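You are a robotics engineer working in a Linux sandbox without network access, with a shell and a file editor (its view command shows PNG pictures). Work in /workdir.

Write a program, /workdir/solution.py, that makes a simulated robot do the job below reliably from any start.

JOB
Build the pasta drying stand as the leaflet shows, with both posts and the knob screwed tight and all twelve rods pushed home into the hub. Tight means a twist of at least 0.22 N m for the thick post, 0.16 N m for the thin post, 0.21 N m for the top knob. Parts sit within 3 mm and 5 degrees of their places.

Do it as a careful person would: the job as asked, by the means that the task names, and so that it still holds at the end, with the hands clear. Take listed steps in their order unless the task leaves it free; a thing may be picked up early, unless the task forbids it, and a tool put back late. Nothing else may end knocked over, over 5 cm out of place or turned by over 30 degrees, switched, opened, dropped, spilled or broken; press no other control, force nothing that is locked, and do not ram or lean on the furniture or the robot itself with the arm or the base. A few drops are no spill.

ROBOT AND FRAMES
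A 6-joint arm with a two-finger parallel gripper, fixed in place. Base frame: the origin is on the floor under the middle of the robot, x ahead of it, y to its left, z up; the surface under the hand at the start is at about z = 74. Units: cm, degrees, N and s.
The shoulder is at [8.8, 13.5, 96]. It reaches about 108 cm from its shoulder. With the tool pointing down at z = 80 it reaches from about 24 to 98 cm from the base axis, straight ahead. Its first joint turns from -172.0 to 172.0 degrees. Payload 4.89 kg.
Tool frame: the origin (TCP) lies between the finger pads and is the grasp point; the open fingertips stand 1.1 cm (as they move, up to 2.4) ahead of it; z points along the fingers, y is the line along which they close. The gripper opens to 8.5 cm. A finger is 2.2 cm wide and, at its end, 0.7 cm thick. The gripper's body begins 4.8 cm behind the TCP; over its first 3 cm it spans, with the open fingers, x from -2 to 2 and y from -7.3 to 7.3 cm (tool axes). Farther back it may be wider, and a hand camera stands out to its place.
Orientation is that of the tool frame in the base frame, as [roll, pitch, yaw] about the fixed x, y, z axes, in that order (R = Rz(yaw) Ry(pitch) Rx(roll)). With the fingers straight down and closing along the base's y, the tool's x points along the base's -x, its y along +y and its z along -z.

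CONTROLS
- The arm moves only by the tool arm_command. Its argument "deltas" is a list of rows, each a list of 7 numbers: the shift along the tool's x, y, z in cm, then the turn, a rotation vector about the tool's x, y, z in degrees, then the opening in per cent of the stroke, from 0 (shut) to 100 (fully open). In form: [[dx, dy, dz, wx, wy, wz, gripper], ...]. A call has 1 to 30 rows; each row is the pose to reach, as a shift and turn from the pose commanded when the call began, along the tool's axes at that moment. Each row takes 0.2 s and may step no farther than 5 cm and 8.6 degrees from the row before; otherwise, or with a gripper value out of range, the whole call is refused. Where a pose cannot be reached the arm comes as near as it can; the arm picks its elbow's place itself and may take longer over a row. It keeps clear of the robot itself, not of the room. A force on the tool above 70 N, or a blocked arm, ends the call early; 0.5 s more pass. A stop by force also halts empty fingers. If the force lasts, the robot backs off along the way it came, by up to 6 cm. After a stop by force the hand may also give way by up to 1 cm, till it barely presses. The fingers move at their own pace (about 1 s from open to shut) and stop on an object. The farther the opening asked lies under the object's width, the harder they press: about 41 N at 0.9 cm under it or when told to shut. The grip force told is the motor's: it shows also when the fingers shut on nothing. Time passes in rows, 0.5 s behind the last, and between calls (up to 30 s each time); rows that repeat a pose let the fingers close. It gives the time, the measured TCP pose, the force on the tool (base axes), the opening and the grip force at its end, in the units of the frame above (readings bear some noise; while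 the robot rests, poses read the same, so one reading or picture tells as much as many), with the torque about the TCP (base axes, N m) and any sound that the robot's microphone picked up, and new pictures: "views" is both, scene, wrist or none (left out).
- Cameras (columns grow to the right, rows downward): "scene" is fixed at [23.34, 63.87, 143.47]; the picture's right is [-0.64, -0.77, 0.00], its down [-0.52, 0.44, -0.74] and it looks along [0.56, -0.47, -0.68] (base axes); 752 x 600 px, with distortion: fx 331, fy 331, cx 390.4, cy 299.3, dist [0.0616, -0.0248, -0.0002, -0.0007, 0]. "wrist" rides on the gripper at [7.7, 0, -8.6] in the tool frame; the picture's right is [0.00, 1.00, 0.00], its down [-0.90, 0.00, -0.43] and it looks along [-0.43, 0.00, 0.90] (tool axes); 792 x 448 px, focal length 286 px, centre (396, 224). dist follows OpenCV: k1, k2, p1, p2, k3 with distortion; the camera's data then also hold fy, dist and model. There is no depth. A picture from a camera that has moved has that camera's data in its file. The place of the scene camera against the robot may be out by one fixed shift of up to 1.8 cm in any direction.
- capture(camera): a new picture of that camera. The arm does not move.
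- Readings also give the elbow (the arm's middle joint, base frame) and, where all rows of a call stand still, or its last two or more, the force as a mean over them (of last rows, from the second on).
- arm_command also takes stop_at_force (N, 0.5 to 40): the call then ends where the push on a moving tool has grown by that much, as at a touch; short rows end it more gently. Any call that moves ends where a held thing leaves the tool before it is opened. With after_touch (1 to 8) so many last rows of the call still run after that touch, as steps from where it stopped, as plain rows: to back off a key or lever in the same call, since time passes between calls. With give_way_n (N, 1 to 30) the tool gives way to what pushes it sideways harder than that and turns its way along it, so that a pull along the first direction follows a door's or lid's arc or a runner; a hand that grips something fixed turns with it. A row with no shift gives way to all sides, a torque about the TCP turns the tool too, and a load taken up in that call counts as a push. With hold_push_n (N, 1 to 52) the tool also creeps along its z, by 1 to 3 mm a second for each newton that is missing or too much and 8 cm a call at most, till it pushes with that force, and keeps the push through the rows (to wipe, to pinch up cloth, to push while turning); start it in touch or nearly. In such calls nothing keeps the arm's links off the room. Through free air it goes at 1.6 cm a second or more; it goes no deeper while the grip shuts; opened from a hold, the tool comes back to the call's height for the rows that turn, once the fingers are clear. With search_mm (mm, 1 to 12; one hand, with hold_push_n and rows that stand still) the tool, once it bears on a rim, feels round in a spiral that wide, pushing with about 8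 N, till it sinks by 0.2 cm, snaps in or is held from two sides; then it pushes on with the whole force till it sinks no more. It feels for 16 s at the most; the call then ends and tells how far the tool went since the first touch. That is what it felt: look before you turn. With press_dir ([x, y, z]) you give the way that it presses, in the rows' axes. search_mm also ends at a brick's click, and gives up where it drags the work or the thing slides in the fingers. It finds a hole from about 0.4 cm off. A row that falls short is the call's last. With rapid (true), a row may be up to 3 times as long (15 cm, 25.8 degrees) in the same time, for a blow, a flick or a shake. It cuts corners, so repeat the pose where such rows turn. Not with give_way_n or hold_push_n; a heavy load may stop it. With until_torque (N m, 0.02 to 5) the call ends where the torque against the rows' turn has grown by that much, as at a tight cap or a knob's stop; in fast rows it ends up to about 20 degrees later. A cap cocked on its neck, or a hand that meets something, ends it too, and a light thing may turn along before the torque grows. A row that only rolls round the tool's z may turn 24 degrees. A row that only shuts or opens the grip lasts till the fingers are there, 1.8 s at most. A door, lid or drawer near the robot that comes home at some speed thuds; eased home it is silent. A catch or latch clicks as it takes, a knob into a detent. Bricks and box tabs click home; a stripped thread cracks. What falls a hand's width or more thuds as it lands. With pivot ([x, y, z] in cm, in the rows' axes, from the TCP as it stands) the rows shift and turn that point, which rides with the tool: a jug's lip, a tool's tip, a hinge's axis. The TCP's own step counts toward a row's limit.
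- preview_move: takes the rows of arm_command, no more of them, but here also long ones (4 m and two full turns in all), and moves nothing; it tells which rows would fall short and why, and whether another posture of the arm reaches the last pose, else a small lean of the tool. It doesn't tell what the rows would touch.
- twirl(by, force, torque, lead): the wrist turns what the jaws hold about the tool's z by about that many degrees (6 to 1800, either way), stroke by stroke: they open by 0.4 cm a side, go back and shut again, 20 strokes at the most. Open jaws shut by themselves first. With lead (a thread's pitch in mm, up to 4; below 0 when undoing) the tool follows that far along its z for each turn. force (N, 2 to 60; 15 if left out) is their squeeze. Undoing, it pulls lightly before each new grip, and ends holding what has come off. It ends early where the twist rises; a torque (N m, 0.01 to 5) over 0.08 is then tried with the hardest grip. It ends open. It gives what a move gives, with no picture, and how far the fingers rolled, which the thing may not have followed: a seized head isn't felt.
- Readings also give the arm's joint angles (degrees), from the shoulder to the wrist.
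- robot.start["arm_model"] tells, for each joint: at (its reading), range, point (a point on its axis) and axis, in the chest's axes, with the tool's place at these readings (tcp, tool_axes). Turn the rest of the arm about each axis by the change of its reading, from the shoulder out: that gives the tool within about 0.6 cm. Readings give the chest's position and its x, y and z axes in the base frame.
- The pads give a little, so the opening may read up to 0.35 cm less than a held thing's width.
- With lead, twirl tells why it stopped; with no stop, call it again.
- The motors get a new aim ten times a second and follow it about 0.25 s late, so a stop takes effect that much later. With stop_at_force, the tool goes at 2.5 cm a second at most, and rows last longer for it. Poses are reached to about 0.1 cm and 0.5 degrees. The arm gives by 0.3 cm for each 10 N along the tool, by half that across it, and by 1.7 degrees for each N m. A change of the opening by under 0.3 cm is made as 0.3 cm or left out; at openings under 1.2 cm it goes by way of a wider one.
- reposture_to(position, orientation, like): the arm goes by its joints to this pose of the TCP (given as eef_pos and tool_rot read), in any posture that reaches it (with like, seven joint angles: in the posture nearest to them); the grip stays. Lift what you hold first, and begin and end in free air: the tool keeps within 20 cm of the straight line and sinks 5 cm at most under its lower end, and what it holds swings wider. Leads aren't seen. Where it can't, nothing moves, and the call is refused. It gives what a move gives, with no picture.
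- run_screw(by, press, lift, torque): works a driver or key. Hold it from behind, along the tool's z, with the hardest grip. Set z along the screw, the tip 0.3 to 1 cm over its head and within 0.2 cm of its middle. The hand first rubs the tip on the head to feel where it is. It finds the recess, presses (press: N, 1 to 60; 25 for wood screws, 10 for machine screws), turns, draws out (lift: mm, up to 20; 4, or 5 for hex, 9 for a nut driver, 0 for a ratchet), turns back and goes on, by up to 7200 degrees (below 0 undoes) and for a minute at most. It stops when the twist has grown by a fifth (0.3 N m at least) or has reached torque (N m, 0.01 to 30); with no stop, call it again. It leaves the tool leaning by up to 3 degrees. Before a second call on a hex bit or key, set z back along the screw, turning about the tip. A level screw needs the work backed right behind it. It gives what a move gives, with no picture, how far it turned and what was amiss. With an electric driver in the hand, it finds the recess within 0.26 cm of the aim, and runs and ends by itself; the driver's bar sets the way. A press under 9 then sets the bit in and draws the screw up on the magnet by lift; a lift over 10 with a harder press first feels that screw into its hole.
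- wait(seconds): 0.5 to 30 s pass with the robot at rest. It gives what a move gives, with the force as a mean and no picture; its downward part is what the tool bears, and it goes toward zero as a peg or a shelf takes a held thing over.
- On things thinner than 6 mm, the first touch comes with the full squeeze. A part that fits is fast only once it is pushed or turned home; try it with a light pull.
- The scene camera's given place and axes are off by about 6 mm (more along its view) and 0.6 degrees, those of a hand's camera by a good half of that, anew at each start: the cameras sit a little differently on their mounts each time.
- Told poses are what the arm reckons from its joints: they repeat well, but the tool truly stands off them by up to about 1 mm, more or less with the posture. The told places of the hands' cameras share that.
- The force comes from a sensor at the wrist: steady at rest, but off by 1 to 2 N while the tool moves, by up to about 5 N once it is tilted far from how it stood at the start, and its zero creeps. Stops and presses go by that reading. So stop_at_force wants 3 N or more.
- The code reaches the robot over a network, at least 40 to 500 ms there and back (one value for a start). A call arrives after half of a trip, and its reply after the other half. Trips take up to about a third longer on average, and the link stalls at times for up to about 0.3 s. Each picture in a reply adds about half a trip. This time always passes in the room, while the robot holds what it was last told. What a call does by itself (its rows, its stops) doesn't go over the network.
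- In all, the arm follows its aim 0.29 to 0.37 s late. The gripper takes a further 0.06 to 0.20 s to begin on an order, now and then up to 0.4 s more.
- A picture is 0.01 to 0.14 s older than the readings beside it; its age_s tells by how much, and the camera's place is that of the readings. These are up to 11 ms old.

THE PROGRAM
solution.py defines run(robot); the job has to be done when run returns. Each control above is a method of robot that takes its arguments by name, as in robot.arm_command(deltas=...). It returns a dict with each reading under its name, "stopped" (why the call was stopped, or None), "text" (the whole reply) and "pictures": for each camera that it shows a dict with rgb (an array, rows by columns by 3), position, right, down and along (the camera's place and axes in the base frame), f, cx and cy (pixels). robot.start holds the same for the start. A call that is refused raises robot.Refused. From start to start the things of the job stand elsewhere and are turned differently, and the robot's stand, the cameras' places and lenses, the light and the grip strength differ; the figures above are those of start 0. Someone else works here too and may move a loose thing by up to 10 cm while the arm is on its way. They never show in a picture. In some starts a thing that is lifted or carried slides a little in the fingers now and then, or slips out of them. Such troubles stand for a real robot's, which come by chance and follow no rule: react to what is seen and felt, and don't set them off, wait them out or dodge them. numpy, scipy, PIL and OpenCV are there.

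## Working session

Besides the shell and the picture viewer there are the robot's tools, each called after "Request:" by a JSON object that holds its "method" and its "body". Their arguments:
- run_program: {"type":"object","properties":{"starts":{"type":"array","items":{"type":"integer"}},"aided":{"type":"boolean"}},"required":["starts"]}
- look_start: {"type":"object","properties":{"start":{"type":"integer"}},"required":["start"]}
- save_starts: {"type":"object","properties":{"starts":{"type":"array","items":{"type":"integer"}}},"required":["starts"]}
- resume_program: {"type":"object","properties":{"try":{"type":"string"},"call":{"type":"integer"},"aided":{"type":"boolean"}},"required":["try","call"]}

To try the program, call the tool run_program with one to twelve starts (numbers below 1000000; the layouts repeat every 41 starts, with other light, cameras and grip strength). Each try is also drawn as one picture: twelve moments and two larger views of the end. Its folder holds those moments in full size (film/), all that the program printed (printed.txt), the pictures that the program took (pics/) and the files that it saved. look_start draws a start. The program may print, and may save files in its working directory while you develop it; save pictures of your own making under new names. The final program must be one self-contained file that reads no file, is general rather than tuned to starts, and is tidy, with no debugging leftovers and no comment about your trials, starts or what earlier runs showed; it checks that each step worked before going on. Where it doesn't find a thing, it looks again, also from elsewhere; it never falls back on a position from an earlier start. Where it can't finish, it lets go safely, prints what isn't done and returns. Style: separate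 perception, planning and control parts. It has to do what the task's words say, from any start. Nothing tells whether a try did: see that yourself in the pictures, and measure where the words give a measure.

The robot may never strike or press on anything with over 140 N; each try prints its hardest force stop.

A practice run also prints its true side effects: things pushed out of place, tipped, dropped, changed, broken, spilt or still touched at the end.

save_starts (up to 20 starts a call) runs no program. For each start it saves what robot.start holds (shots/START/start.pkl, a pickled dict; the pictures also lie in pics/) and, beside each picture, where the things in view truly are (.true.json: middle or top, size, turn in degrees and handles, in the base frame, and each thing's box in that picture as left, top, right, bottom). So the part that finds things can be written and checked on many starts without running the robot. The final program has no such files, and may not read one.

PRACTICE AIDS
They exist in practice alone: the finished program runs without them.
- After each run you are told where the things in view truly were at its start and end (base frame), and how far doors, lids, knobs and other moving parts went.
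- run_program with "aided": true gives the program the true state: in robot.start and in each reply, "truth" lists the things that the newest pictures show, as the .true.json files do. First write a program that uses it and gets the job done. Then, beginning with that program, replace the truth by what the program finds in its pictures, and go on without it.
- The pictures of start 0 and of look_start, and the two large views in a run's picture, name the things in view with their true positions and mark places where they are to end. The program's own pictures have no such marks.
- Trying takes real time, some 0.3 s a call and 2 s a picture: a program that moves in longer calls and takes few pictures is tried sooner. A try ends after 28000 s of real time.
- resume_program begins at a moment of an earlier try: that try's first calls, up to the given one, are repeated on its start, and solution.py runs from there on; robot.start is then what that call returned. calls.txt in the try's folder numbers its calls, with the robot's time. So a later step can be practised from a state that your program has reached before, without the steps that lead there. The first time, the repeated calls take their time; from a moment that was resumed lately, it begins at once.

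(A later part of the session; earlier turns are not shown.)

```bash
        roll, pointing = roll_of(end.p, end.R), end.R[:, 2]
        shifts = [Z * rise for rise in (4, 8, 13, 19, 25, 32, 39)] + [-pointing * 8]
        shifts += [Z * rise + heading(azimuth(end.p - BASE_AXIS) + side) * far for rise, far, side
                   in product((3, 12, 22, 32), (8, 16), (180, 120, -120, 60, -60, 0))]
        return [(0.0, end)] + [(norm(s) + 0.5 * norm(flat(s)), Pose(end.p + s, rolled(end.p + s, pointing, roll)))
                               for s in shifts]

    outs, ins, known = vias(start), vias(goal), {}
    pairs = sorted(product(outs, ins), key=lambda ab: ab[0][0] + ab[1][0] + norm(ab[0][1].p - ab[1][1].p))
    tries = 0
    for (_, a), (_, b) in pairs:
        for via, leg in ((a, (start, a)), (b, (b, goal))):
            if via not in known:
                known[via] = via in (start, goal) or free(*leg)
        if known[a] and known[b]:
            if free(a, b):
                return [via for via in (a, b) if via not in (start, goal)] + [goal]
            tries += 1
            if tries > 400:
                break
    return None


@dataclass(frozen=True, eq=False)
class Grasp:
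    thing: Thing
    pose: Pose
    opening: float       # on the way in
    width: float         # when shut on the part
    cost: float

    def carried_to(self, thing):
        """The same grasp on the part at a slightly different place."""
        R = swing(self.thing.axis, thing.axis)
        return replace(self, thing=thing, pose=Pose(thing.centre + R @ (self.pose.p - self.thing.centre), R @ self.pose.R))


def backed_off(pose, by):
    return pose.shifted(-pose.R[:, 2] * by)


def rim_grasps(dish):
    """Pinches of the dish's sloping wall."""
    for yaw, extra, flip in product(range(0, 360, 15), (0, 7, 14), (1, -1)):
        out, slope = heading(yaw), np.radians(12.5 + extra)
        z, x = -Z * np.cos(slope) - out * np.sin(slope), flip * np.cross(Z, out)
        pose = Pose(out * 6.93 + Z * 0.8 - z * fingertip(0), np.column_stack([x, np.cross(z, x), z]))
        yield Grasp(dish, dish.frame @ pose, 2.2, 0.47, extra)


def top_grasps(thing):
    """Grasps from above of a standing part, the hub by its boss."""
    height, width = {THICK: (6.0, 3.6), THIN: (7.8, 2.8), HUB: (2.55, 3.8),
                     COLLAR: (0.15, 2.75), KNOB: (0.9, 3.25)}[thing.part]
    for yaw, lean in product(range(0, 360, 15), (0, 10, -10, 20, -20, 30, 40)):
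        R = pointing_down(yaw, lean)
        tip = Z * (height + (1.12 * abs(np.sin(np.radians(lean))) if thing.part in (HUB, COLLAR) else 0))
        tip = tip + heading(yaw) * np.clip(lean / 60, -0.4, 0.4)
        yield Grasp(thing, thing.frame @ Pose(tip - R[:, 2] * fingertip(width), R), width + 1.7, width,
                    abs(lean) * (0.3 if lean > 0 else 0.5))


def side_grasp(thing, height, front, lean, bank, cost):
    """A grasp across a lying part; the tool's -x heads along front times its axis."""
    width = 2 * thing.part.radius
    R = turn(thing.axis * bank) @ pointing_down(azimuth(front * thing.axis), lean)
    spot = thing.at(height)
    room = (spot[2] - TABLE - 0.15 - 1.12 * abs(R[2, 0]) - (width / 2 + 1.3) * abs(R[2, 1])) / -R[2, 2]
    depth = fingertip(width) - min(1.0, room)
    return Grasp(thing, Pose(spot - R[:, 2] * depth, R), width + (1.2 if thing.part is ROD else 1.8), width, cost)


def grasps(thing):
    part = thing.part
    if part is DISH:
        return list(rim_grasps(thing))
    if not thing.lying:
        return list(top_grasps(thing))
    if part is ROD:
        return [side_grasp(rod, height, front, lean, bank,
                           2 * abs(height - 6.3) + 8 * (front > 0) + 0.3 * abs(lean) + 0.4 * abs(bank))
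                for rod, height, front, lean, bank in product(
                    (thing, thing.reversed()), (6.3, 5.2, 8.5), (-1, 1), (0, 12, -12, 22, -22, 32), (0, 15, -15))]
    return [side_grasp(thing, 0.72 * part.length, front, -front * slant, 0, abs(slant - 45) / 3 + 25 * (front < 0))
            for front, slant in product((1, -1), (50, 45, 38, 30, 22))]


def strain(poses, gaps):
    """A cost for tool poses that are tight or near the last joint's limits."""
    return 12 * np.maximum(1.2 - gaps, 0) ** 2 + (abs(roll_of(*unpack(poses))) / 110) ** 3


def least_gap(poses, shifts, opening, solids):
    """The clearance of each pose, the least over some shifts of it."""
    places, turns = unpack(poses)
    return np.min([clearance(places + shift(turns), turns, opening, solids) for shift in shifts], axis=0)


def placings(grasp, target, lead):
    """Tool poses that bring a grasped part to its target, which it enters against lead."""
    spins = (0, 15, -15) if target.lying else range(0, 360, 15)
    relative = grasp.thing.frame.inverse() @ grasp.pose
    poses = [target.frame @ upright(np.zeros(3), spin) @ relative for spin in spins]
    return poses, (lambda R: 0, lambda R: lead, lambda R: -4 * R[..., 2])


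def plan_transfer(thing, target, lead, pick_solids, place_solids):
    """The best grasp of a thing and the tool's pose at its target, with their cost; or None."""
    options = grasps(thing)
    poses = [grasp.pose for grasp in options]
    gaps = least_gap(poses, [lambda R, by=by: -by * R[..., 2] for by in (0, 4, STANDOFF)],
                     options[0].opening, pick_solids)
    costs = np.array([grasp.cost for grasp in options]) + strain(poses, gaps)
    best, tried = None, 0
    for i in np.argsort(costs):
        if gaps[i] < 0.1:
            continue
        if best and (costs[i] > best[0] or tried > 25):
            break
        tried += best is not None
        ends, shifts = placings(options[i], target, lead)
        end_gaps = least_gap(ends, shifts, options[i].opening, place_solids)
        swings = roll_of(*unpack(ends)) - roll_of(poses[i].p, poses[i].R)
        total = costs[i] + strain(ends, end_gaps) + abs(swings) / 90 + 0.1 * angle(unpack(ends)[1][..., 2], -Z)
        total[end_gaps < 0.05] = np.inf
        if np.isfinite(total.min()) and (best is None or total.min() < best[0]):
            best = (total.min(), options[i], ends[total.argmin()])
    return best


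def viewpoints(target, distance, leans, solids, opening, load=None):
    """Free tool poses that have a target near the middle of the picture, the least twisted first."""
    poses = []
    for lean, side in product(leans, (0, 40, -40, 80, -80, 120, -120, 155, -155)):
        R = pointing_down(azimuth(target - BASE_AXIS) + side, lean)
        poses.append(Pose(target - R @ [7.7 - 0.3 * distance, 0, 0.95 * distance - 8.6], R))
    gaps = clearance(*unpack(poses), opening, solids, load)
    return [pose for pose, gap in zip(poses, gaps) if gap > 2]


def overview(bearing, radius):
    """A tool pose high over the table."""
    return Pose(BASE_AXIS + heading(bearing) * radius + Z * (TABLE + 42), pointing_down(bearing, 5 * (radius > 70)))


E
cat > 40_control.py <<'E'
# =============================================================================
# Control
# =============================================================================

STROKE = 8.5


class Mishap(Exception):
    """A step did not go as planned; it may be tried again."""


class Arm:
    """Moves the tool through poses in the base frame and keeps the newest readings."""

    def __init__(self, robot, camera):
        self.robot, self.camera = robot, camera
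        self.reply = robot.start
        self.opening = STROKE

    @property
    def pose(self):
        turns = Rotation.from_euler("xyz", self.reply["tool_rot"], degrees=True).as_matrix()
        return Pose(np.array(self.reply["eef_pos"], float), turns)

    @property
    def width(self):
        return self.reply["grip_width"]

    @property
    def roll(self):
        return self.reply["joint angles"][-1]

    @property
    def force(self):
        return np.array(self.reply["force"], float)

    def send(self, rows, **options):
        """Runs rows of shift and turn at the present opening. Tells whether they ran to their end."""
        deltas = [[*map(float, row), 100 * min(self.opening, STROKE) / STROKE] for row in rows]
        self.reply = self.robot.arm_command(deltas=deltas, views="none", **options)
        return not self.reply["stopped"]

    def follow(self, poses, **options):
        origin = self.pose
        for i in range(0, len(poses), 30):
            steps = [origin.inverse() @ pose for pose in poses[i:i + 30]]
            if not self.send([[*step.p, *turn_vector(step.R)] for step in steps], **options):
                return False
            origin = poses[i:i + 30][-1]
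        return True

    def travel(self, corners, step=4.5):
        """Goes through free air by straight legs."""
        poses = []
        for start, goal in zip([self.pose, *corners], corners):
            poses += between(start, goal, step) + [goal]
        if not self.follow(poses):
            raise Mishap(f"a move was stopped: {self.reply['stopped']}")

    def feel(self, legs, force):
        """Creeps through (pose, cm a row) legs. Tells whether a touch ended the move."""
        poses, start = [], self.pose
        for goal, step in legs:
            poses += between(start, goal, step, 2)
            start = goal
        return not self.follow(poses, stop_at_force=force)

    def search(self, direction, push):
        """Feels round for a hole while pressing along a direction."""
        self.send(np.zeros((3, 6)), hold_push_n=push, search_mm=4, press_dir=list(map(float, direction @ self.pose.R)))

    def grip(self, opening):
        self.opening = max(opening, 0.0)
        self.send(np.zeros((2, 6)))

    def look(self):
        picture = self.robot.capture(camera="wrist")["pictures"]["wrist"]
        return View(picture, self.pose, self.width, self.camera)

    def roll_to(self, roll, place):
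        """Rolls the empty hand about its own axis and centres it on a place."""
        count = int(np.ceil(abs(roll - self.roll) / 23.5)) + 1
        shift, by = self.pose.local(place), roll - self.roll
        rows = [[*shift, 0, 0, by * min(i / max(count - 1, 1), 1)] for i in range(count + 1)]
        if not self.send(rows):
            raise Mishap(f"the hand could not turn back: {self.reply['stopped']}")

    def spin(self, degrees, torque):
        """Turns a held screw in. Tells whether it began to resist."""
        turns = np.linspace(0, degrees, int(np.ceil(degrees / 23)) + 1)
        return not self.send([[0, 0, PITCH * a / 360, 0, 0, a] for a in turns], until_torque=torque)

    def wrench(self, degrees):
        """Turns a held screw on slowly and gives the torque with which it resists."""
        self.send([[0, 0, 0, 0, 0, a] for a in np.arange(2, degrees + 1, 2)])
        return self.reply["torque"][2]


E
cat > 50_job.py <<'E'
# =============================================================================
# Job
# =============================================================================

ATTEMPTS = 5
IN_FINGERS = np.array([1, 0.03, 1, 0.3, 10, 0.3])
IN_PINCH = np.array([1, 0.3, 1, 3, 10, 5])
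ON_STUD = np.array([0.1, 0.1, 1, 0.3, 0.3, 0.3])


class Stuck(Exception):
    """The job cannot be finished."""


class Scene:
    """What is known of the table and the things on it."""

    def __init__(self):
        self.fixed = [Solid(upright(BASE_AXIS + Z * 50), np.array([13, 13, 50]), True)]
        self.rests = []
        self.table = None
        self.loose = []
        self.foot = None
        self.built = [FOOT]
        self.phase = None
        self.filled = []

    def set_table(self, table):
        self.table = table
        deep, wide = np.array(TABLE_SIZE) / 2
        self.fixed.append(box(table, (deep, deep + 50), (-wide - 100, wide + 100), (-TABLE, 150)))

    def add(self, thing):
        self.loose.append(thing)
        if thing.part is ROD and abs(thing.centre[2] - TABLE - REST_HEIGHT) < 0.3:
            cradle = upright(thing.centre, azimuth(thing.axis))
            self.rests.append(box(cradle, (-5.6, 5.6), (-2.7, 2.7), (-REST_HEIGHT, 0.1)))

    def forget(self, thing):
        self.loose = [other for other in self.loose if other is not thing]

    def all(self, part):
        return [thing for thing in self.loose if thing.part is part]

    def mounted(self, part):
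        return Thing(part, flat(self.foot) + Z * level(part), Z)

    def rod_in(self, hole):
        out = heading(self.phase + hole * 360 / RODS)
        return Thing(ROD, self.mounted(HUB).at(HOLE_HEIGHT) + out * HOLE_BOTTOM, out)

    def stand(self):
        return [self.mounted(part) for part in self.built] + [self.rod_in(hole) for hole in self.filled]

    def solids(self, but=None, rests=True):
        things = [thing for thing in self.loose if thing is not but] + (self.stand() if self.foot is not None else [])
        return self.fixed + self.rests * rests + [solid for thing in things for solid in thing.solids()]

    def screens(self):
        """The tall things that can hide a part."""
        return self.fixed + [solid for thing in self.stand()[2:] for solid in thing.solids()]

    def area(self, near=None, reach=80.0):
        """Points on the table top, all over it or near a place."""
        points = grid(self.table.p if near is None else near, reach, 0.5)
        return points[np.all(abs(self.table.local(points)[:, :2]) < np.array(TABLE_SIZE) / 2 + 1, axis=1)]


@dataclass
class Load:
    """A part in the hand, in the tool frame, as it was taken up and as it is now."""
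    grasp: Grasp
    taken: Thing
    seemed: Thing        # how the camera alone placed it then
    now: Thing


class Builder:
    def __init__(self, robot):
        self.camera = Camera()
        self.arm = Arm(robot, self.camera)
        self.scene = Scene()
        self.load = None

    # ---- getting about ------------------------------------------------------

    def go(self, goal, opening=None):
        """Takes the hand, and what it holds, to a pose by a free way."""
        arm, scene = self.arm, self.scene
        held = self.load and self.load.now
        wide = arm.width if held else max(arm.opening, opening or 0)
        top = box(scene.table, (-100, 100), (-100, 100), (-10, 0)) if scene.table else None
        corners = route(arm.pose, goal, wide, scene.solids() + [top] * bool(top), held)
        if corners is None:
            raise Mishap("there is no free way")
        arm.opening = arm.opening if opening is None else opening
        arm.travel(corners, 3.5 if held else 4.5)
        if norm(arm.pose.p - goal.p) > 1.5:
            raise Mishap("the arm fell short")

    def look_from(self, poses, most):
        """Pictures from some of the poses, skipping those that can't be reached."""
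        views = []
        for pose in poses:
            try:
                self.go(pose, None if self.load else STROKE)
            except Mishap:
                continue
            views.append(self.arm.look())
            if len(views) == most:
                break
        return views

    def look_at(self, target, distance, most, leans=(0, 15, 30), apart=70):
        """Pictures of a place from different sides."""
        poses = []
        for pose in viewpoints(target, distance, leans, self.scene.solids(), STROKE, self.load and self.load.now):
            if all(angle(flat(pose.R[:, 0]), flat(other.R[:, 0])) > apart for other in poses):
                poses.append(pose)
        return self.look_from(poses, most)

    # ---- finding things -----------------------------------------------------

    def survey(self):
        arm, scene = self.arm, self.scene
        arm.travel([Pose(flat(arm.pose.p) + Z * max(arm.pose.p[2], TABLE + 40), arm.pose.R)])
        views, foot = [], None
        for side, radius in product((0, -40, 40, -80, 80), (55, 78)):
            views += self.look_from([overview(azimuth(arm.robot.start["eef_pos"] - BASE_AXIS) + side, radius)], 1)
            foot = self.find_foot(views, grid(arm.pose.p, 75, 1.0))
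            if foot:
                break
        else:
            raise Stuck("the marble foot was not found")
        self.camera.tint = np.median([view.table[1:] for view in views], axis=0)
        bearing = azimuth(foot.base - BASE_AXIS)
        views += self.look_from([overview(bearing + side, 55) for side in (30, 0, -30)], 3)
        scene.set_table(find_table(views, foot.base))
        bearing = azimuth(scene.table.p - BASE_AXIS)
        views += self.look_from([overview(bearing + side, 78) for side in (-37, -14, 11, 33)], 4)
        leaflet = find_leaflet(views, scene.area()[::4])
        if leaflet is None:
            raise Stuck("the leaflet was not found")
        scene.fixed += leaflet_solids(leaflet)
        close = self.look_at(foot.at(FOOT.length), 30, 3)
        for some in (close, close + views):
            foot, = calibrate(self.camera, some, [foot], scene.fixed)
        scene.foot = foot.base
        views += close
        for part in (*STACK[1:], ROD):
            for thing in find_parts(views, part, scene.area(), scene.fixed, RODS if part is ROD else 1):
                scene.add(thing)
        return views

    def find_foot(self, views, area):
        for guess in candidates(views, FOOT, area, FOOT.length / 2, False, most=3):
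            foot, support = fit(views[-1:], guess, ON_TABLE, reach=1.5)
            if support > 0.5:
                return foot
        return None

    def seek(self, part, near=None):
        """Looks for a part that isn't where it was, first near a place, then all over the table."""
        scene = self.scene
        bearing = azimuth(scene.table.p - BASE_AXIS)
        rounds = [(lambda: self.look_at(flat(near) + Z * TABLE, 38, 2), near, 25)] * (near is not None)
        rounds += [(lambda sides=sides, radius=radius:
                    self.look_from([overview(bearing + side, radius) for side in sides], 4), None, 80)
                   for sides, radius in (((35, 0, -30, -55), 50), ((-45, -15, 10, 35), 78))]
        rounds.append((lambda: self.look_at(scene.foot, 32, 4, leans=(35, 20)), scene.foot, 30))
        views = []
        for look, middle, reach in rounds:
            views += look()
            known = scene.all(part)
            for thing in find_parts(views, part, scene.area(middle, reach), scene.screens(), len(known) + 1):
                if all(other.solids()[0].distance(thing.centre) > 0.7 for other in known):
                    scene.add(thing)
                    return thing
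        raise Stuck(f"the {part.name} was not found")

    def check_stand(self, view):
        """Makes sure that the stand is still where it was."""
        scene = self.scene
        things = scene.stand()[1:] + ([self.load.now.moved(view.tool)] if self.load else [])
        solids = scene.fixed + [solid for thing in things for solid in thing.solids()]
        foot = scene.mounted(FOOT)
        if len(find_edges(view, foot, 0.1, solids).points) < 25:
            return
        seen, support = fit([view], foot, ON_TABLE, solids, reach=0.6)
        if support > 0.35 and seen.apart(foot) < 0.35:
            return
        views = self.look_at(foot.centre, 42, 2)
        seen = self.find_foot(views, grid(foot.base, 15, 0.5))
        if seen is None:
            raise Mishap("the stand is out of sight")
        scene.foot = fit(views, seen, ON_TABLE)[0].base
        if scene.phase is not None:
            self.measure_holes()
        raise Mishap("the stand has been moved")

    # ---- taking and holding -------------------------------------------------

    def plan(self, thing, target, lead):
        scene = self.scene
        return plan_transfer(thing, target, lead, scene.solids(thing, thing.part is not ROD), scene.solids(thing))

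    def resight(self, thing, view):
        """Measures a loose thing anew. Gives None, and forgets it, if it has gone."""
        scene = self.scene
        seen, support = fit([view], thing, ON_TABLE, scene.screens())
        scene.forget(thing)
        if support < 0.55:
            return None
        if seen.lying and seen.part.stud:
            seen = right_way_round([view], seen)
        scene.loose.append(seen)
        return seen

    def pick(self, thing, target, lead):
        """Takes a thing so that it can reach its target; gives the tool's orientation for there."""
        arm, scene = self.arm, self.scene
        for _ in range(ATTEMPTS):
            plan = self.plan(thing, target, lead)
            if plan is None:
                raise Stuck(f"the {thing.part.name} is out of reach")
            _, grasp, placing = plan
            self.go(backed_off(grasp.pose, STANDOFF), grasp.opening)
            seen = self.resight(thing, arm.look())
            if seen and seen.apart(thing) < 0.8:
                break
            thing = seen or self.seek(thing.part, thing.centre)
        else:
            raise Mishap(f"the {thing.part.name} does not stay put")
        grasp = grasp.carried_to(seen if seen.axis @ grasp.thing.axis > 0 else seen.reversed())
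        arm.travel([backed_off(grasp.pose, STANDOFF - 2)])
        arm.feel([(backed_off(grasp.pose, 1), 0.5), (grasp.pose, 0.25)], 5)
        there, support = fit([arm.look()], grasp.thing, ON_TABLE, reach=0.5)
        scene.forget(seen)
        if norm(arm.pose.p - grasp.pose.p) > 0.4 or support < 0.4 or there.apart(grasp.thing) > 0.6:
            arm.travel([backed_off(grasp.pose, STANDOFF)])
            self.seek(thing.part, thing.centre)
            raise Mishap(f"the {thing.part.name} is not between the fingers")
        arm.grip(0)
        view = arm.look()
        seemed = self.in_hand(view, grasp.thing.moved(view.tool.inverse()))[0]
        taken = seemed if thing.part is DISH else fit([view], there, ON_TABLE, reach=0.4)[0].moved(view.tool.inverse())
        self.load = Load(grasp, taken, seemed, taken)
        self.check_grip()
        arm.travel([arm.pose.shifted(Z * 2.5)], 1.5)
        return placing.R

    def check_grip(self):
        if not -0.45 < self.arm.width - self.load.grasp.width < 0.4 or self.arm.width < 0.2:
            raise Mishap(f"the {self.load.now.part.name} is not in the hand")

    @staticmethod
    def in_hand(view, guess):
        """Fits a held part, given and returned in the tool frame."""
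        slack = IN_PINCH if guess.part is DISH else IN_FINGERS
        thing, support = fit([view], guess.moved(view.tool), slack, frame=backed_off(view.tool, -1.3), reach=0.6)
        return thing.moved(view.tool.inverse()), support

    def check_load(self, view):
        """Measures how the held part has slid in the fingers."""
        load = self.load
        self.check_grip()
        seems, support = self.in_hand(view, load.seemed)
        if seems.apart(load.seemed) > 0.15 or support < 0.6:
            slides = [load.seemed.moved(Pose(Z * 1.3, np.eye(3)) @ small_motion(np.array([x, 0, z, 0, tip, 0]))
                                        @ Pose(-Z * 1.3, np.eye(3))).moved(view.tool)
                      for x, z, tip in product(np.arange(-2, 2.1, 0.25), np.arange(-1, 2.1, 0.25), range(-30, 31, 5))]
            scores = likeness([view], load.now.part, np.array([t.centre for t in slides]), np.array([t.axis for t in slides]))
            other = self.in_hand(view, slides[scores.argmax()].moved(view.tool.inverse()))
            seems, support = max((seems, support + 0.05), other, key=lambda f: f[1])
        if support < 0.4:
            raise Mishap(f"the {load.now.part.name} cannot be made out in the hand")
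        if seems.apart(load.seemed) < 0.15:
            load.now = load.taken
        else:
            load.now = Thing(seems.part, seems.base + load.taken.base - load.seemed.base,
                             unit(seems.axis + load.taken.axis - load.seemed.axis))

    def bringing(self, target, turns):
        """The tool pose, near the given orientation, that has the held part at a target."""
        held = self.load.now
        R = swing(turns @ held.axis, target.axis) @ turns
        return Pose(target.base - R @ held.base, R)

    def release(self, back=STANDOFF):
        arm = self.arm
        arm.grip(self.load.grasp.opening)
        self.load = None
        arm.travel([backed_off(arm.pose, back)], 2)

    # ---- the steps ----------------------------------------------------------

    def put_on(self, part):
        """Takes a part and lowers it over the stud on top of the stand."""
        arm, scene = self.arm, self.scene
        stud = max(level(below) + below.stud for below in scene.built)
        lead = Z * (stud + HOVER - level(part))
        if not self.load:
            thing = (scene.all(part) or [self.seek(part)])[0]
            self.turns = self.pick(thing, scene.mounted(part), lead)
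        target = scene.mounted(part)
        self.go(self.bringing(target, self.turns).shifted(lead))
        view = arm.look()
        self.check_load(view)
        self.check_stand(view)
        seated = self.bringing(target, self.turns)
        arm.travel([seated.shifted(lead - Z * 0.5)], 1)
        thread = 0.75 if part.twist else 0.0

        def height():
            return arm.pose.world(self.load.now.base)[2]

        arm.feel([(seated.shifted(lead - Z * (HOVER + 0.4)), 0.2)], 4)
        if height() > stud - 0.3:
            arm.search(-Z, 6)
            if height() > stud - 0.3:
                arm.travel([arm.pose.shifted(Z * 2)], 1)
                raise Mishap(f"the {part.name} did not find the stud")
        above = Pose(flat(arm.pose.p) + Z * seated.p[2], seated.R)
        legs = [(above.shifted(Z * (thread + 0.4)), 0.4)] * int(height() > level(part) + thread + 0.6)
        arm.feel(legs + [(above.shifted(-Z * 0.4), 0.15)], 4)
        self.check_grip()
        self.release(5 if part.twist else STANDOFF)
        scene.built.append(part)

    def screw(self, part):
        """Runs a threaded part down, then tightens it with the pads' slip as a torque limit."""
        arm = self.arm
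        width, drop = 2 * part.radius, {THICK: 0.3, THIN: -1.6, KNOB: 0.8}[part]
        place = self.scene.mounted(part).at(part.length - drop + 0.5)
        start = Pose(place, rolled(place, -Z, np.array(-160.0)))
        self.go(start.shifted(Z * (3.5 if part is not THIN else 6.5)), width + 1.4)
        arm.feel([(start, 0.5)], 5)
        turned = 0
        while turned < 360 * 12:
            arm.grip(width - 0.35)
            if abs(arm.width - width) > 0.5:
                raise Mishap(f"the {part.name} is not on its stud")
            before = arm.roll
            resists = arm.spin(160 - before, 0.6 * part.twist)
            turned += arm.roll - before
            here = place - Z * min(PITCH * turned / 360, 0.5)
            arm.grip(width + 1.0)
            if resists:
                arm.roll_to(-60, here)
                if self.tighten(part):
                    arm.grip(width + 1.4)
                    arm.travel([arm.pose.shifted(Z * (4 if part is not THIN else 7))], 2)
                    return
                arm.grip(width + 1.0)
            arm.roll_to(-160, here)
        raise Stuck(f"the {part.name} does not get tight")

    def tighten(self, part):
        arm, width = self.arm, 2 * part.radius
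        for squeeze in (0.35, 0.7, 1.2):
            arm.grip(width - squeeze)
            arm.wrench(8)
            torque = np.median([arm.wrench(4) for _ in range(3)])
            if torque > 1.45 * part.twist or torque < 0.3 * part.twist:
                break
        return torque > 1.1 * part.twist

    def measure_holes(self):
        scene = self.scene
        views = self.look_at(scene.mounted(HUB).centre, 22, 2, leans=(30, 40), apart=30)
        above = [solid for thing in scene.stand()[len(STACK) - 2:] for solid in thing.solids()]
        hub, support = fit(views, scene.mounted(HUB), ON_TABLE, above, reach=0.5)
        phase = hole_phase(views, hub, above)
        if phase is None or support < 0.4:
            raise Mishap("the hub's holes cannot be made out")
        scene.foot = flat(hub.base) + Z * TABLE
        scene.phase = phase if scene.phase is None else scene.phase + wrap(RODS * (phase - scene.phase)) / RODS

    def next_rod_and_hole(self):
        """The rod nearest the stand, and the hole next in the row that leaves the others most room."""
        scene = self.scene
        rods = sorted(scene.all(ROD) or [self.seek(ROD)], key=lambda rod: norm(rod.centre - scene.foot))
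        holes = [min(scene.filled) - 1, max(scene.filled) + 1] if scene.filled else range(RODS)

        def crowding(hole):
            return sum(np.exp(-norm(flat(scene.rod_in(hole).at(ROD.length) - rod.centre)) / 5) for rod in rods)

        for rod, hole in product(rods, sorted(holes, key=crowding)):
            target = scene.rod_in(hole)
            if self.plan(rod, target, target.axis * (HUB.radius - HOLE_BOTTOM + HOVER)):
                return rod, hole
        raise Stuck("no rod can be brought to the next hole")

    def insert_rod(self):
        arm, scene = self.arm, self.scene
        depth = HUB.radius - HOLE_BOTTOM
        if not self.load:
            rod, self.hole = self.next_rod_and_hole()
            target = scene.rod_in(self.hole)
            self.turns = self.pick(rod, target, target.axis * (depth + HOVER))
        target = scene.rod_in(self.hole)
        out = target.axis
        self.go(self.bringing(target, self.turns).shifted(out * (depth + HOVER)))
        view = arm.look()
        self.check_load(view)
        self.check_stand(view)
        home = self.bringing(target, self.turns)
        arm.travel([home.shifted(out * (depth + 0.5))], 1)
        arm.feel([(home.shifted(out * (depth - 0.4)), 0.12), (home.shifted(out * 0.35), 0.3),
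                  (home.shifted(-out * 0.4), 0.06)], 3.5)
        left = (arm.pose.p - home.p) @ out
        if left > 0.3:
            arm.travel([home.shifted(out * (depth + HOVER))], 1)
            raise Mishap("the rod did not go into its hole")
        self.check_grip()
        self.release(4)
        scene.filled.append(self.hole)

    def persist(self, step, *arguments):
        """Runs a step, and again after a mishap."""
        for _ in range(ATTEMPTS):
            try:
                return step(*arguments)
            except Mishap as mishap:
                print(f"Trying again: {mishap}.")
                self.recover()
        raise Stuck("a step failed again and again")

    def recover(self):
        if self.load and self.arm.width < self.load.grasp.width - 0.45 or self.load and self.arm.width < 0.2:
            part, where = self.load.now.part, self.arm.pose.p
            self.load = None
            self.arm.travel([self.arm.pose.shifted(Z * 2)])
            self.seek(part, where)

    def build(self):
        self.survey()
        for part in STACK[1:]:
            self.persist(self.put_on, part)
            if part.twist:
                self.persist(self.screw, part)
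        self.persist(self.measure_holes)
        while len(self.scene.filled) < RODS:
            self.persist(self.insert_rod)
        self.look_at(self.scene.mounted(HUB).centre, 36, 1)


def run(robot):
    builder = Builder(robot)
    try:
        builder.build()
    except (Stuck, Mishap, robot.Refused) as trouble:
        print(f"Not finished: {trouble}.")
E
cat > /workdir/dev/hook.py <<'E'


# ---- development instrumentation
import pickle, time, traceback
def _f(v): return np.array2string(np.asarray(v,float),precision=2,suppress_small=True,separator=',').replace(' ','')
_LOG=open('log.txt','w'); _N=[0]; _T={}
def _log(*a): print(*a,file=_LOG,flush=True)
_send=Arm.send
def _s(self,rows,**o):
    r=_send(self,rows,**o); l=self.reply; _N[0]+=1
    extra=[x for x in l['text'].split('\n') if x.split(':')[0] not in('clock','eef_pos','tool_rot','force','torque','grip_width','grasp_force','joint angles','elbow','chest position','chest axes',"joints allow a turn about the tool's z of",'mean force','stopped','truth') and x]
    who=[f.name for f in traceback.extract_stack()[-6:-1] if f.name not in('follow','w','_s','persist')]
    _log(' c%d t%.0f'%(_N[0],l['clock']),'/'.join(who[-2:]),len(rows),_f(l['eef_pos']),'q7 %.0f'%l['joint angles'][6],'F',_f(l['force']),'Tz',l['torque'][2],'w',l['grip_width'],l['grasp_force'],(l['stopped'] or '')[:90],str(extra)[:260] if extra else '')
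    return r
Arm.send=_s
_look=Arm.look; _V=[]
def _l(self):
    v=_look(self); _V.append((self.reply['clock'],v.told.p,v.told.R,v.tool.p,v.tool.R,self.width)); _log(' look',len(_V)-1); return v
Arm.look=_l
_fit=fit
def fit(views,thing,slack,solids=(),frame=None,reach=0.8):
    t,s=_fit(views,thing,slack,solids,frame,reach); who=traceback.extract_stack()[-2].name
    if who not in('<listcomp>','<genexpr>','find_parts'): _log('  fit',who,thing.part.name,_f(t.centre),'d',_f(t.centre-thing.centre),'ang %.1f sup %.2f'%(angle(t.axis,thing.axis),s))
    return t,s
def _wrap(name):
    f=getattr(Builder,name)
    def w(self,*a,**k):
        _log('>>',name,*[getattr(x,'name',None) or getattr(getattr(x,'part',None),'name','') for x in a]); t0=time.process_time()
        try: r=f(self,*a,**k)
        except (Mishap,Stuck) as e: _log('!!',name,e); raise
        if name=='survey':
            s=self.scene; _log('cal',_f(self.camera.error),'foot',_f(s.foot),'cpu %.0f'%(time.process_time()-t0)); [_log('   ',t.part.name,_f(t.centre),_f(t.axis)) for t in s.loose if t.part is not ROD]; _log('    rods',len(s.all(ROD)))
            pickle.dump(dict(foot=s.foot,table=(s.table.p,s.table.R),fixed=[(x.pose.p,x.pose.R,x.half,x.round) for x in s.fixed],loose=[(t.part.name,t.base,t.axis) for t in s.loose],error=self.camera.error,tint=self.camera.tint),open('scene.pkl','wb'))
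            if _STOP=='survey': raise Stuck('dev stop %d'%len(s.loose))
        if name=='check_load': _log('  load',_f(self.load.now.base),_f(self.load.now.axis),'slid %.2f'%self.load.now.apart(self.load.taken))
        if name=='measure_holes': _log('  phase %.2f'%self.scene.phase,_f(self.scene.foot))
        return r
    setattr(Builder,name,w)
for _n in ('survey','seek','pick','put_on','screw','tighten','measure_holes','insert_rod','recover','check_load'): _wrap(_n)
_run=run
def run(robot):
    try: _run(robot)
    except Exception: _log(traceback.format_exc()); print(traceback.format_exc()[-600:])
    pickle.dump(_V,open('views.pkl','wb')); _log('cpu',time.process_time())
E
cat > /workdir/build.sh <<'E'
#!/bin/bash
cd /workdir; cat src/[0-9]*.py > solution.py
if [ "$1" != final ]; then cat dev/hook.py >> solution.py; echo "_STOP='$1'" >> solution.py; fi
python3 -m py_compile solution.py
E
chmod +x /workdir/build.sh; /workdir/build.sh survey
```

```text
(no output)
```

Request:
{"method": "run_program", "body": {"starts": [0,32]}}

```text
start 0: the program ran to its end; ended at 54 s after 27 calls; force stops 0; side effects: none; picture: runs/020_start0/film.png
truly, at the start (base frame, cm): marble foot middle [53.7, -18.9, 76.2], turned -44.0 degrees; flour dish middle [91.8, -22.0, 75.2], turned -131.0 degrees; rod hub middle [38.5, -66.7, 75.8], turned -179.0 degrees; brass collar middle [90.8, -0.5, 74.5], turned 166.0 degrees; drying rod middle [83.5, 10.8, 76.1], turned -67.0 degrees; drying rod middle [80.5, 9.6, 76.1], turned -67.0 degrees; drying rod middle [77.6, 8.4, 76.1], turned -67.0 degrees; drying rod middle [74.6, 7.1, 76.1], turned -67.0 degrees; drying rod middle [71.7, 5.9, 76.1], turned -67.0 degrees; drying rod middle [68.7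, 4.7, 76.1], turned -67.0 degrees; drying rod middle [41.8, -35.2, 76.1], turned -38.0 degrees; drying rod middle [39.8, -37.8, 76.1], turned -38.0 degrees; drying rod middle [37.8, -40.3, 76.1], turned -38.0 degrees; drying rod middle [35.8, -42.8, 76.1], turned -38.0 degrees; drying rod middle [33.8, -45.3, 76.1], turned -38.0 degrees; drying rod middle [31.8, -47.8, 76.1], turned -38.0 degrees
truly, at the end (base frame, cm): marble foot middle [53.7, -18.9, 76.2], turned -44.0 degrees; flour dish middle [91.8, -22.0, 75.2], turned -131.0 degrees; rod hub middle [38.5, -66.7, 75.8], turned -179.0 degrees; brass collar middle [90.8, -0.5, 74.5], turned 166.0 degrees; drying rod middle [83.5, 10.8, 76.1], turned -67.0 degrees; drying rod middle [80.5, 9.6, 76.1], turned -67.0 degrees; drying rod middle [77.6, 8.4, 76.1], turned -67.0 degrees; drying rod middle [74.6, 7.1, 76.1], turned -67.0 degrees; drying rod middle [71.7, 5.9, 76.1], turned -67.0 degrees; drying rod middle [68.7, 4.7, 76.1], turned -67.0 degrees; drying rod middle [41.8, -35.2, 76.1], turned -38.0 degrees; drying rod middle [39.8, -37.8, 76.1], turned -38.0 degrees; drying rod middle [37.8, -40.3, 76.1], turned -38.0 degrees; drying rod middle [35.8, -42.8, 76.1], turned -38.0 degrees; drying rod middle [33.8, -45.3, 76.1], turned -38.0 degrees; drying rod middle [31.8, -47.8, 76.1], turned -38.0 degrees
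Not finished: dev stop 18.

start 32: the program ran to its end; ended at 50 s after 25 calls; force stops 0; side effects: none; picture: runs/020_start32/film.png
truly, at the start (base frame, cm): marble foot middle [84.3, -36.6, 76.2], turned -115.0 degrees; flour dish middle [104.9, -23.4, 75.2], turned 39.0 degrees; rod hub middle [75.1, -56.1, 75.8], turned 47.0 degrees; brass collar middle [74.7, -4.3, 74.5], turned 114.0 degrees; drying rod middle [96.1, 2.0, 76.1], turned -38.0 degrees; drying rod middle [94.1, -0.5, 76.1], turned -38.0 degrees; drying rod middle [92.1, -3.0, 76.1], turned -38.0 degrees; drying rod middle [90.1, -5.6, 76.1], turned -38.0 degrees; drying rod middle [88.1, -8.1, 76.1], turned -38.0 degrees; drying rod middle [86.1, -10.6, 76.1], turned -38.0 degrees; drying rod middle [59.7, -43.6, 76.1], turned -40.0 degrees; drying rod middle [57.6, -46.1, 76.1], turned -40.0 degrees; drying rod middle [55.5, -48.5, 76.1], turned -40.0 degrees; drying rod middle [53.5, -50.9, 76.1], turned -40.0 degrees; drying rod middle [51.4, -53.4, 76.1], turned -40.0 degrees; drying rod middle [49.3, -55.8, 76.1], turned -40.0 degrees
truly, at the end (base frame, cm): marble foot middle [84.3, -36.6, 76.2], turned -115.0 degrees; flour dish middle [104.9, -23.4, 75.2], turned 39.0 degrees; rod hub middle [75.1, -56.1, 75.8], turned 47.0 degrees; brass collar middle [74.7, -4.3, 74.5], turned 114.0 degrees; drying rod middle [96.1, 2.0, 76.1], turned -38.0 degrees; drying rod middle [94.1, -0.5, 76.1], turned -38.0 degrees; drying rod middle [92.1, -3.0, 76.1], turned -38.0 degrees; drying rod middle [90.1, -5.6, 76.1], turned -38.0 degrees; drying rod middle [88.1, -8.1, 76.1], turned -38.0 degrees; drying rod middle [86.1, -10.6, 76.1], turned -38.0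 degrees; drying rod middle [59.7, -43.6, 76.1], turned -40.0 degrees; drying rod middle [57.6, -46.1, 76.1], turned -40.0 degrees; drying rod middle [55.5, -48.5, 76.1], turned -40.0 degrees; drying rod middle [53.5, -50.9, 76.1], turned -40.0 degrees; drying rod middle [51.4, -53.4, 76.1], turned -40.0 degrees; drying rod middle [49.3, -55.8, 76.1], turned -40.0 degrees
Not finished: dev stop 18.
```

```bash
cd /workdir; grep -v '^ c\|look' runs/020_start32/log.txt | cut -c1-160; ./build.sh all
```

```text
>> survey
  fit find_foot marble foot [85.62,-37.05,75.1] d [-0.59,-0.44,-0.] ang 0.0 sup 0.45
  fit find_foot marble foot [99.34,-56.23,75.1] d [1.13,-0.62,0.] ang 0.0 sup 0.42
  fit find_foot marble foot [114.47,-65.75,75.1] d [0.26,-1.14,0.] ang 0.0 sup 0.39
  fit find_foot marble foot [84.42,-36.44,75.1] d [-0.3,0.43,0.] ang 0.0 sup 0.85
cal [0.27,0.32,0.51,0.45,-0.34,0.05] foot [84.35,-36.52,74.] cpu 52
    flour dish [104.95,-23.3,75.22] [-0.,-0.,1.]
    thick post [58.77,-23.23,75.8] [0.36,0.93,0.]
    thin post [65.78,-62.06,78.25] [-0.,0.,1.]
    rod hub [75.11,-56.03,75.19] [-0.,-0.,1.]
    brass collar [74.72,-4.18,74.5] [0.,0.,1.]
    top knob [107.27,-8.08,75.71] [-0.,0.,1.]
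    rods 12
cpu 52.422755066
```

Request:
{"method": "run_program", "body": {"starts": [0,3]}}

```text
start 0: the program ran to its end; ended at 721 s after 306 calls; force stops 0; side effects: ps rod is still touched; picture: runs/021_start0/film.png
truly, at the start (base frame, cm): marble foot middle [53.7, -18.9, 76.2], turned -44.0 degrees; flour dish middle [91.8, -22.0, 75.2], turned -131.0 degrees; rod hub middle [38.5, -66.7, 75.8], turned -179.0 degrees; brass collar middle [90.8, -0.5, 74.5], turned 166.0 degrees; drying rod middle [83.5, 10.8, 76.1], turned -67.0 degrees; drying rod middle [80.5, 9.6, 76.1], turned -67.0 degrees; drying rod middle [77.6, 8.4, 76.1], turned -67.0 degrees; drying rod middle [74.6, 7.1, 76.1], turned -67.0 degrees; drying rod middle [71.7, 5.9, 76.1], turned -67.0 degrees; drying rod middle [68.7, 4.7, 76.1], turned -67.0 degrees; drying rod middle [41.8, -35.2, 76.1], turned -38.0 degrees; drying rod middle [39.8, -37.8, 76.1], turned -38.0 degrees; drying rod middle [37.8, -40.3, 76.1], turned -38.0 degrees; drying rod middle [35.8, -42.8, 76.1], turned -38.0 degrees; drying rod middle [33.8, -45.3, 76.1], turned -38.0 degrees; drying rod middle [31.8, -47.8, 76.1], turned -38.0 degrees
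truly, at the end (base frame, cm): marble foot middle [53.4, -18.9, 76.2], turned -79.0 degrees; flour dish middle [53.4, -19.0, 77.4], turned -179.0 degrees; rod hub middle [53.4, -19.0, 95.9], turned 176.0 degrees; brass collar middle [53.4, -19.0, 98.2], turned 96.0 degrees; drying rod middle [83.5, 10.8, 76.1], turned -67.0 degrees; drying rod middle [80.5, 9.6, 76.1], turned -67.0 degrees; drying rod middle [77.6, 8.4, 76.1], turned -67.0 degrees; drying rod middle [74.6, 7.1, 76.1], turned -67.0 degrees; drying rod middle [71.7, 5.9, 76.1], turned -67.0 degrees; drying rod middle [68.7, 4.7, 76.1], turned -67.0 degrees; drying rod middle [50.2, -24.2, 104.9], turned 58.0 degrees; drying rod middle [39.8, -37.7, 76.1], turned -38.0 degrees; drying rod middle [37.8, -40.2, 76.1], turned -38.0 degrees; drying rod middle [35.8, -42.7, 76.1], turned -38.0 degrees; drying rod middle [33.8, -45.2, 76.1], turned -38.0 degrees; drying rod middle [31.8, -47.7, 76.1], turned -38.0 degrees
Trying again: the stand is out of sight.
Trying again: the stand is out of sight.
Trying again: the stand is out of sight.
Trying again: the stand is out of sight.
Trying again: the stand is out of sight.
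Not finished: a step failed again and again.

start 3: the program ran to its end; ended at 626 s after 285 calls; force stops 0; side effects: ps rod is still touched; picture: runs/021_start3/film.png
truly, at the start (base frame, cm): marble foot middle [65.4, -27.6, 76.2], turned -17.0 degrees; flour dish middle [99.2, -13.5, 75.2], turned -124.0 degrees; rod hub middle [45.3, -60.4, 75.8], turned -15.0 degrees; brass collar middle [57.7, -12.4, 74.5], turned 131.0 degrees; drying rod middle [90.5, 16.0, 76.1], turned -40.0 degrees; drying rod middle [88.4, 13.5, 76.1], turned -40.0 degrees; drying rod middle [86.4, 11.1, 76.1], turned -40.0 degrees; drying rod middle [84.3, 8.6, 76.1], turned -40.0 degrees; drying rod middle [82.3, 6.1, 76.1], turned -40.0 degrees; drying rod middle [80.3, 3.7, 76.1], turned -40.0 degrees; drying rod middle [46.9, -38.8, 76.1], turned -69.0 degrees; drying rod middle [43.9, -40.0, 76.1], turned -69.0 degrees; drying rod middle [40.9, -41.1, 76.1], turned -69.0 degrees; drying rod middle [37.9, -42.2, 76.1], turned -69.0 degrees; drying rod middle [34.9, -43.4, 76.1], turned -69.0 degrees; drying rod middle [31.9, -44.5, 76.1], turned -69.0 degrees
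truly, at the end (base frame, cm): marble foot middle [65.4, -27.6, 76.2], turned -17.0 degrees; flour dish middle [65.4, -27.6, 77.4], turned -141.0 degrees; rod hub middle [65.4, -27.6, 95.9], turned 14.0 degrees; brass collar middle [65.5, -27.5, 98.2], turned 111.0 degrees; drying rod middle [90.5, 16.0, 76.1], turned -40.0 degrees; drying rod middle [88.4, 13.5, 76.1], turned -40.0 degrees; drying rod middle [86.4, 11.1, 76.1], turned -40.0 degrees; drying rod middle [84.3, 8.6, 76.1], turned -40.0 degrees; drying rod middle [82.3, 6.1, 76.1], turned -40.0 degrees; drying rod middle [80.3, 3.7, 76.1], turned -40.0 degrees; drying rod middle [75.1, -30.4, 95.0], turned 164.0 degrees; drying rod middle [61.8, -32.5, 105.0], turned 55.0 degrees; drying rod middle [40.9, -41.1, 76.1], turned -69.0 degrees; drying rod middle [37.9, -42.2, 76.1], turned -69.0 degrees; drying rod middle [34.9, -43.4, 76.1], turned -69.0 degrees; drying rod middle [31.9, -44.5, 76.1], turned -69.0 degrees
Trying again: the rod did not go into its hole.
Trying again: the stand is out of sight.
Trying again: the stand is out of sight.
Trying again: the stand is out of sight.
Trying again: the stand is out of sight.
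Trying again: the stand is out of sight.
Not finished: a step failed again and again.
```

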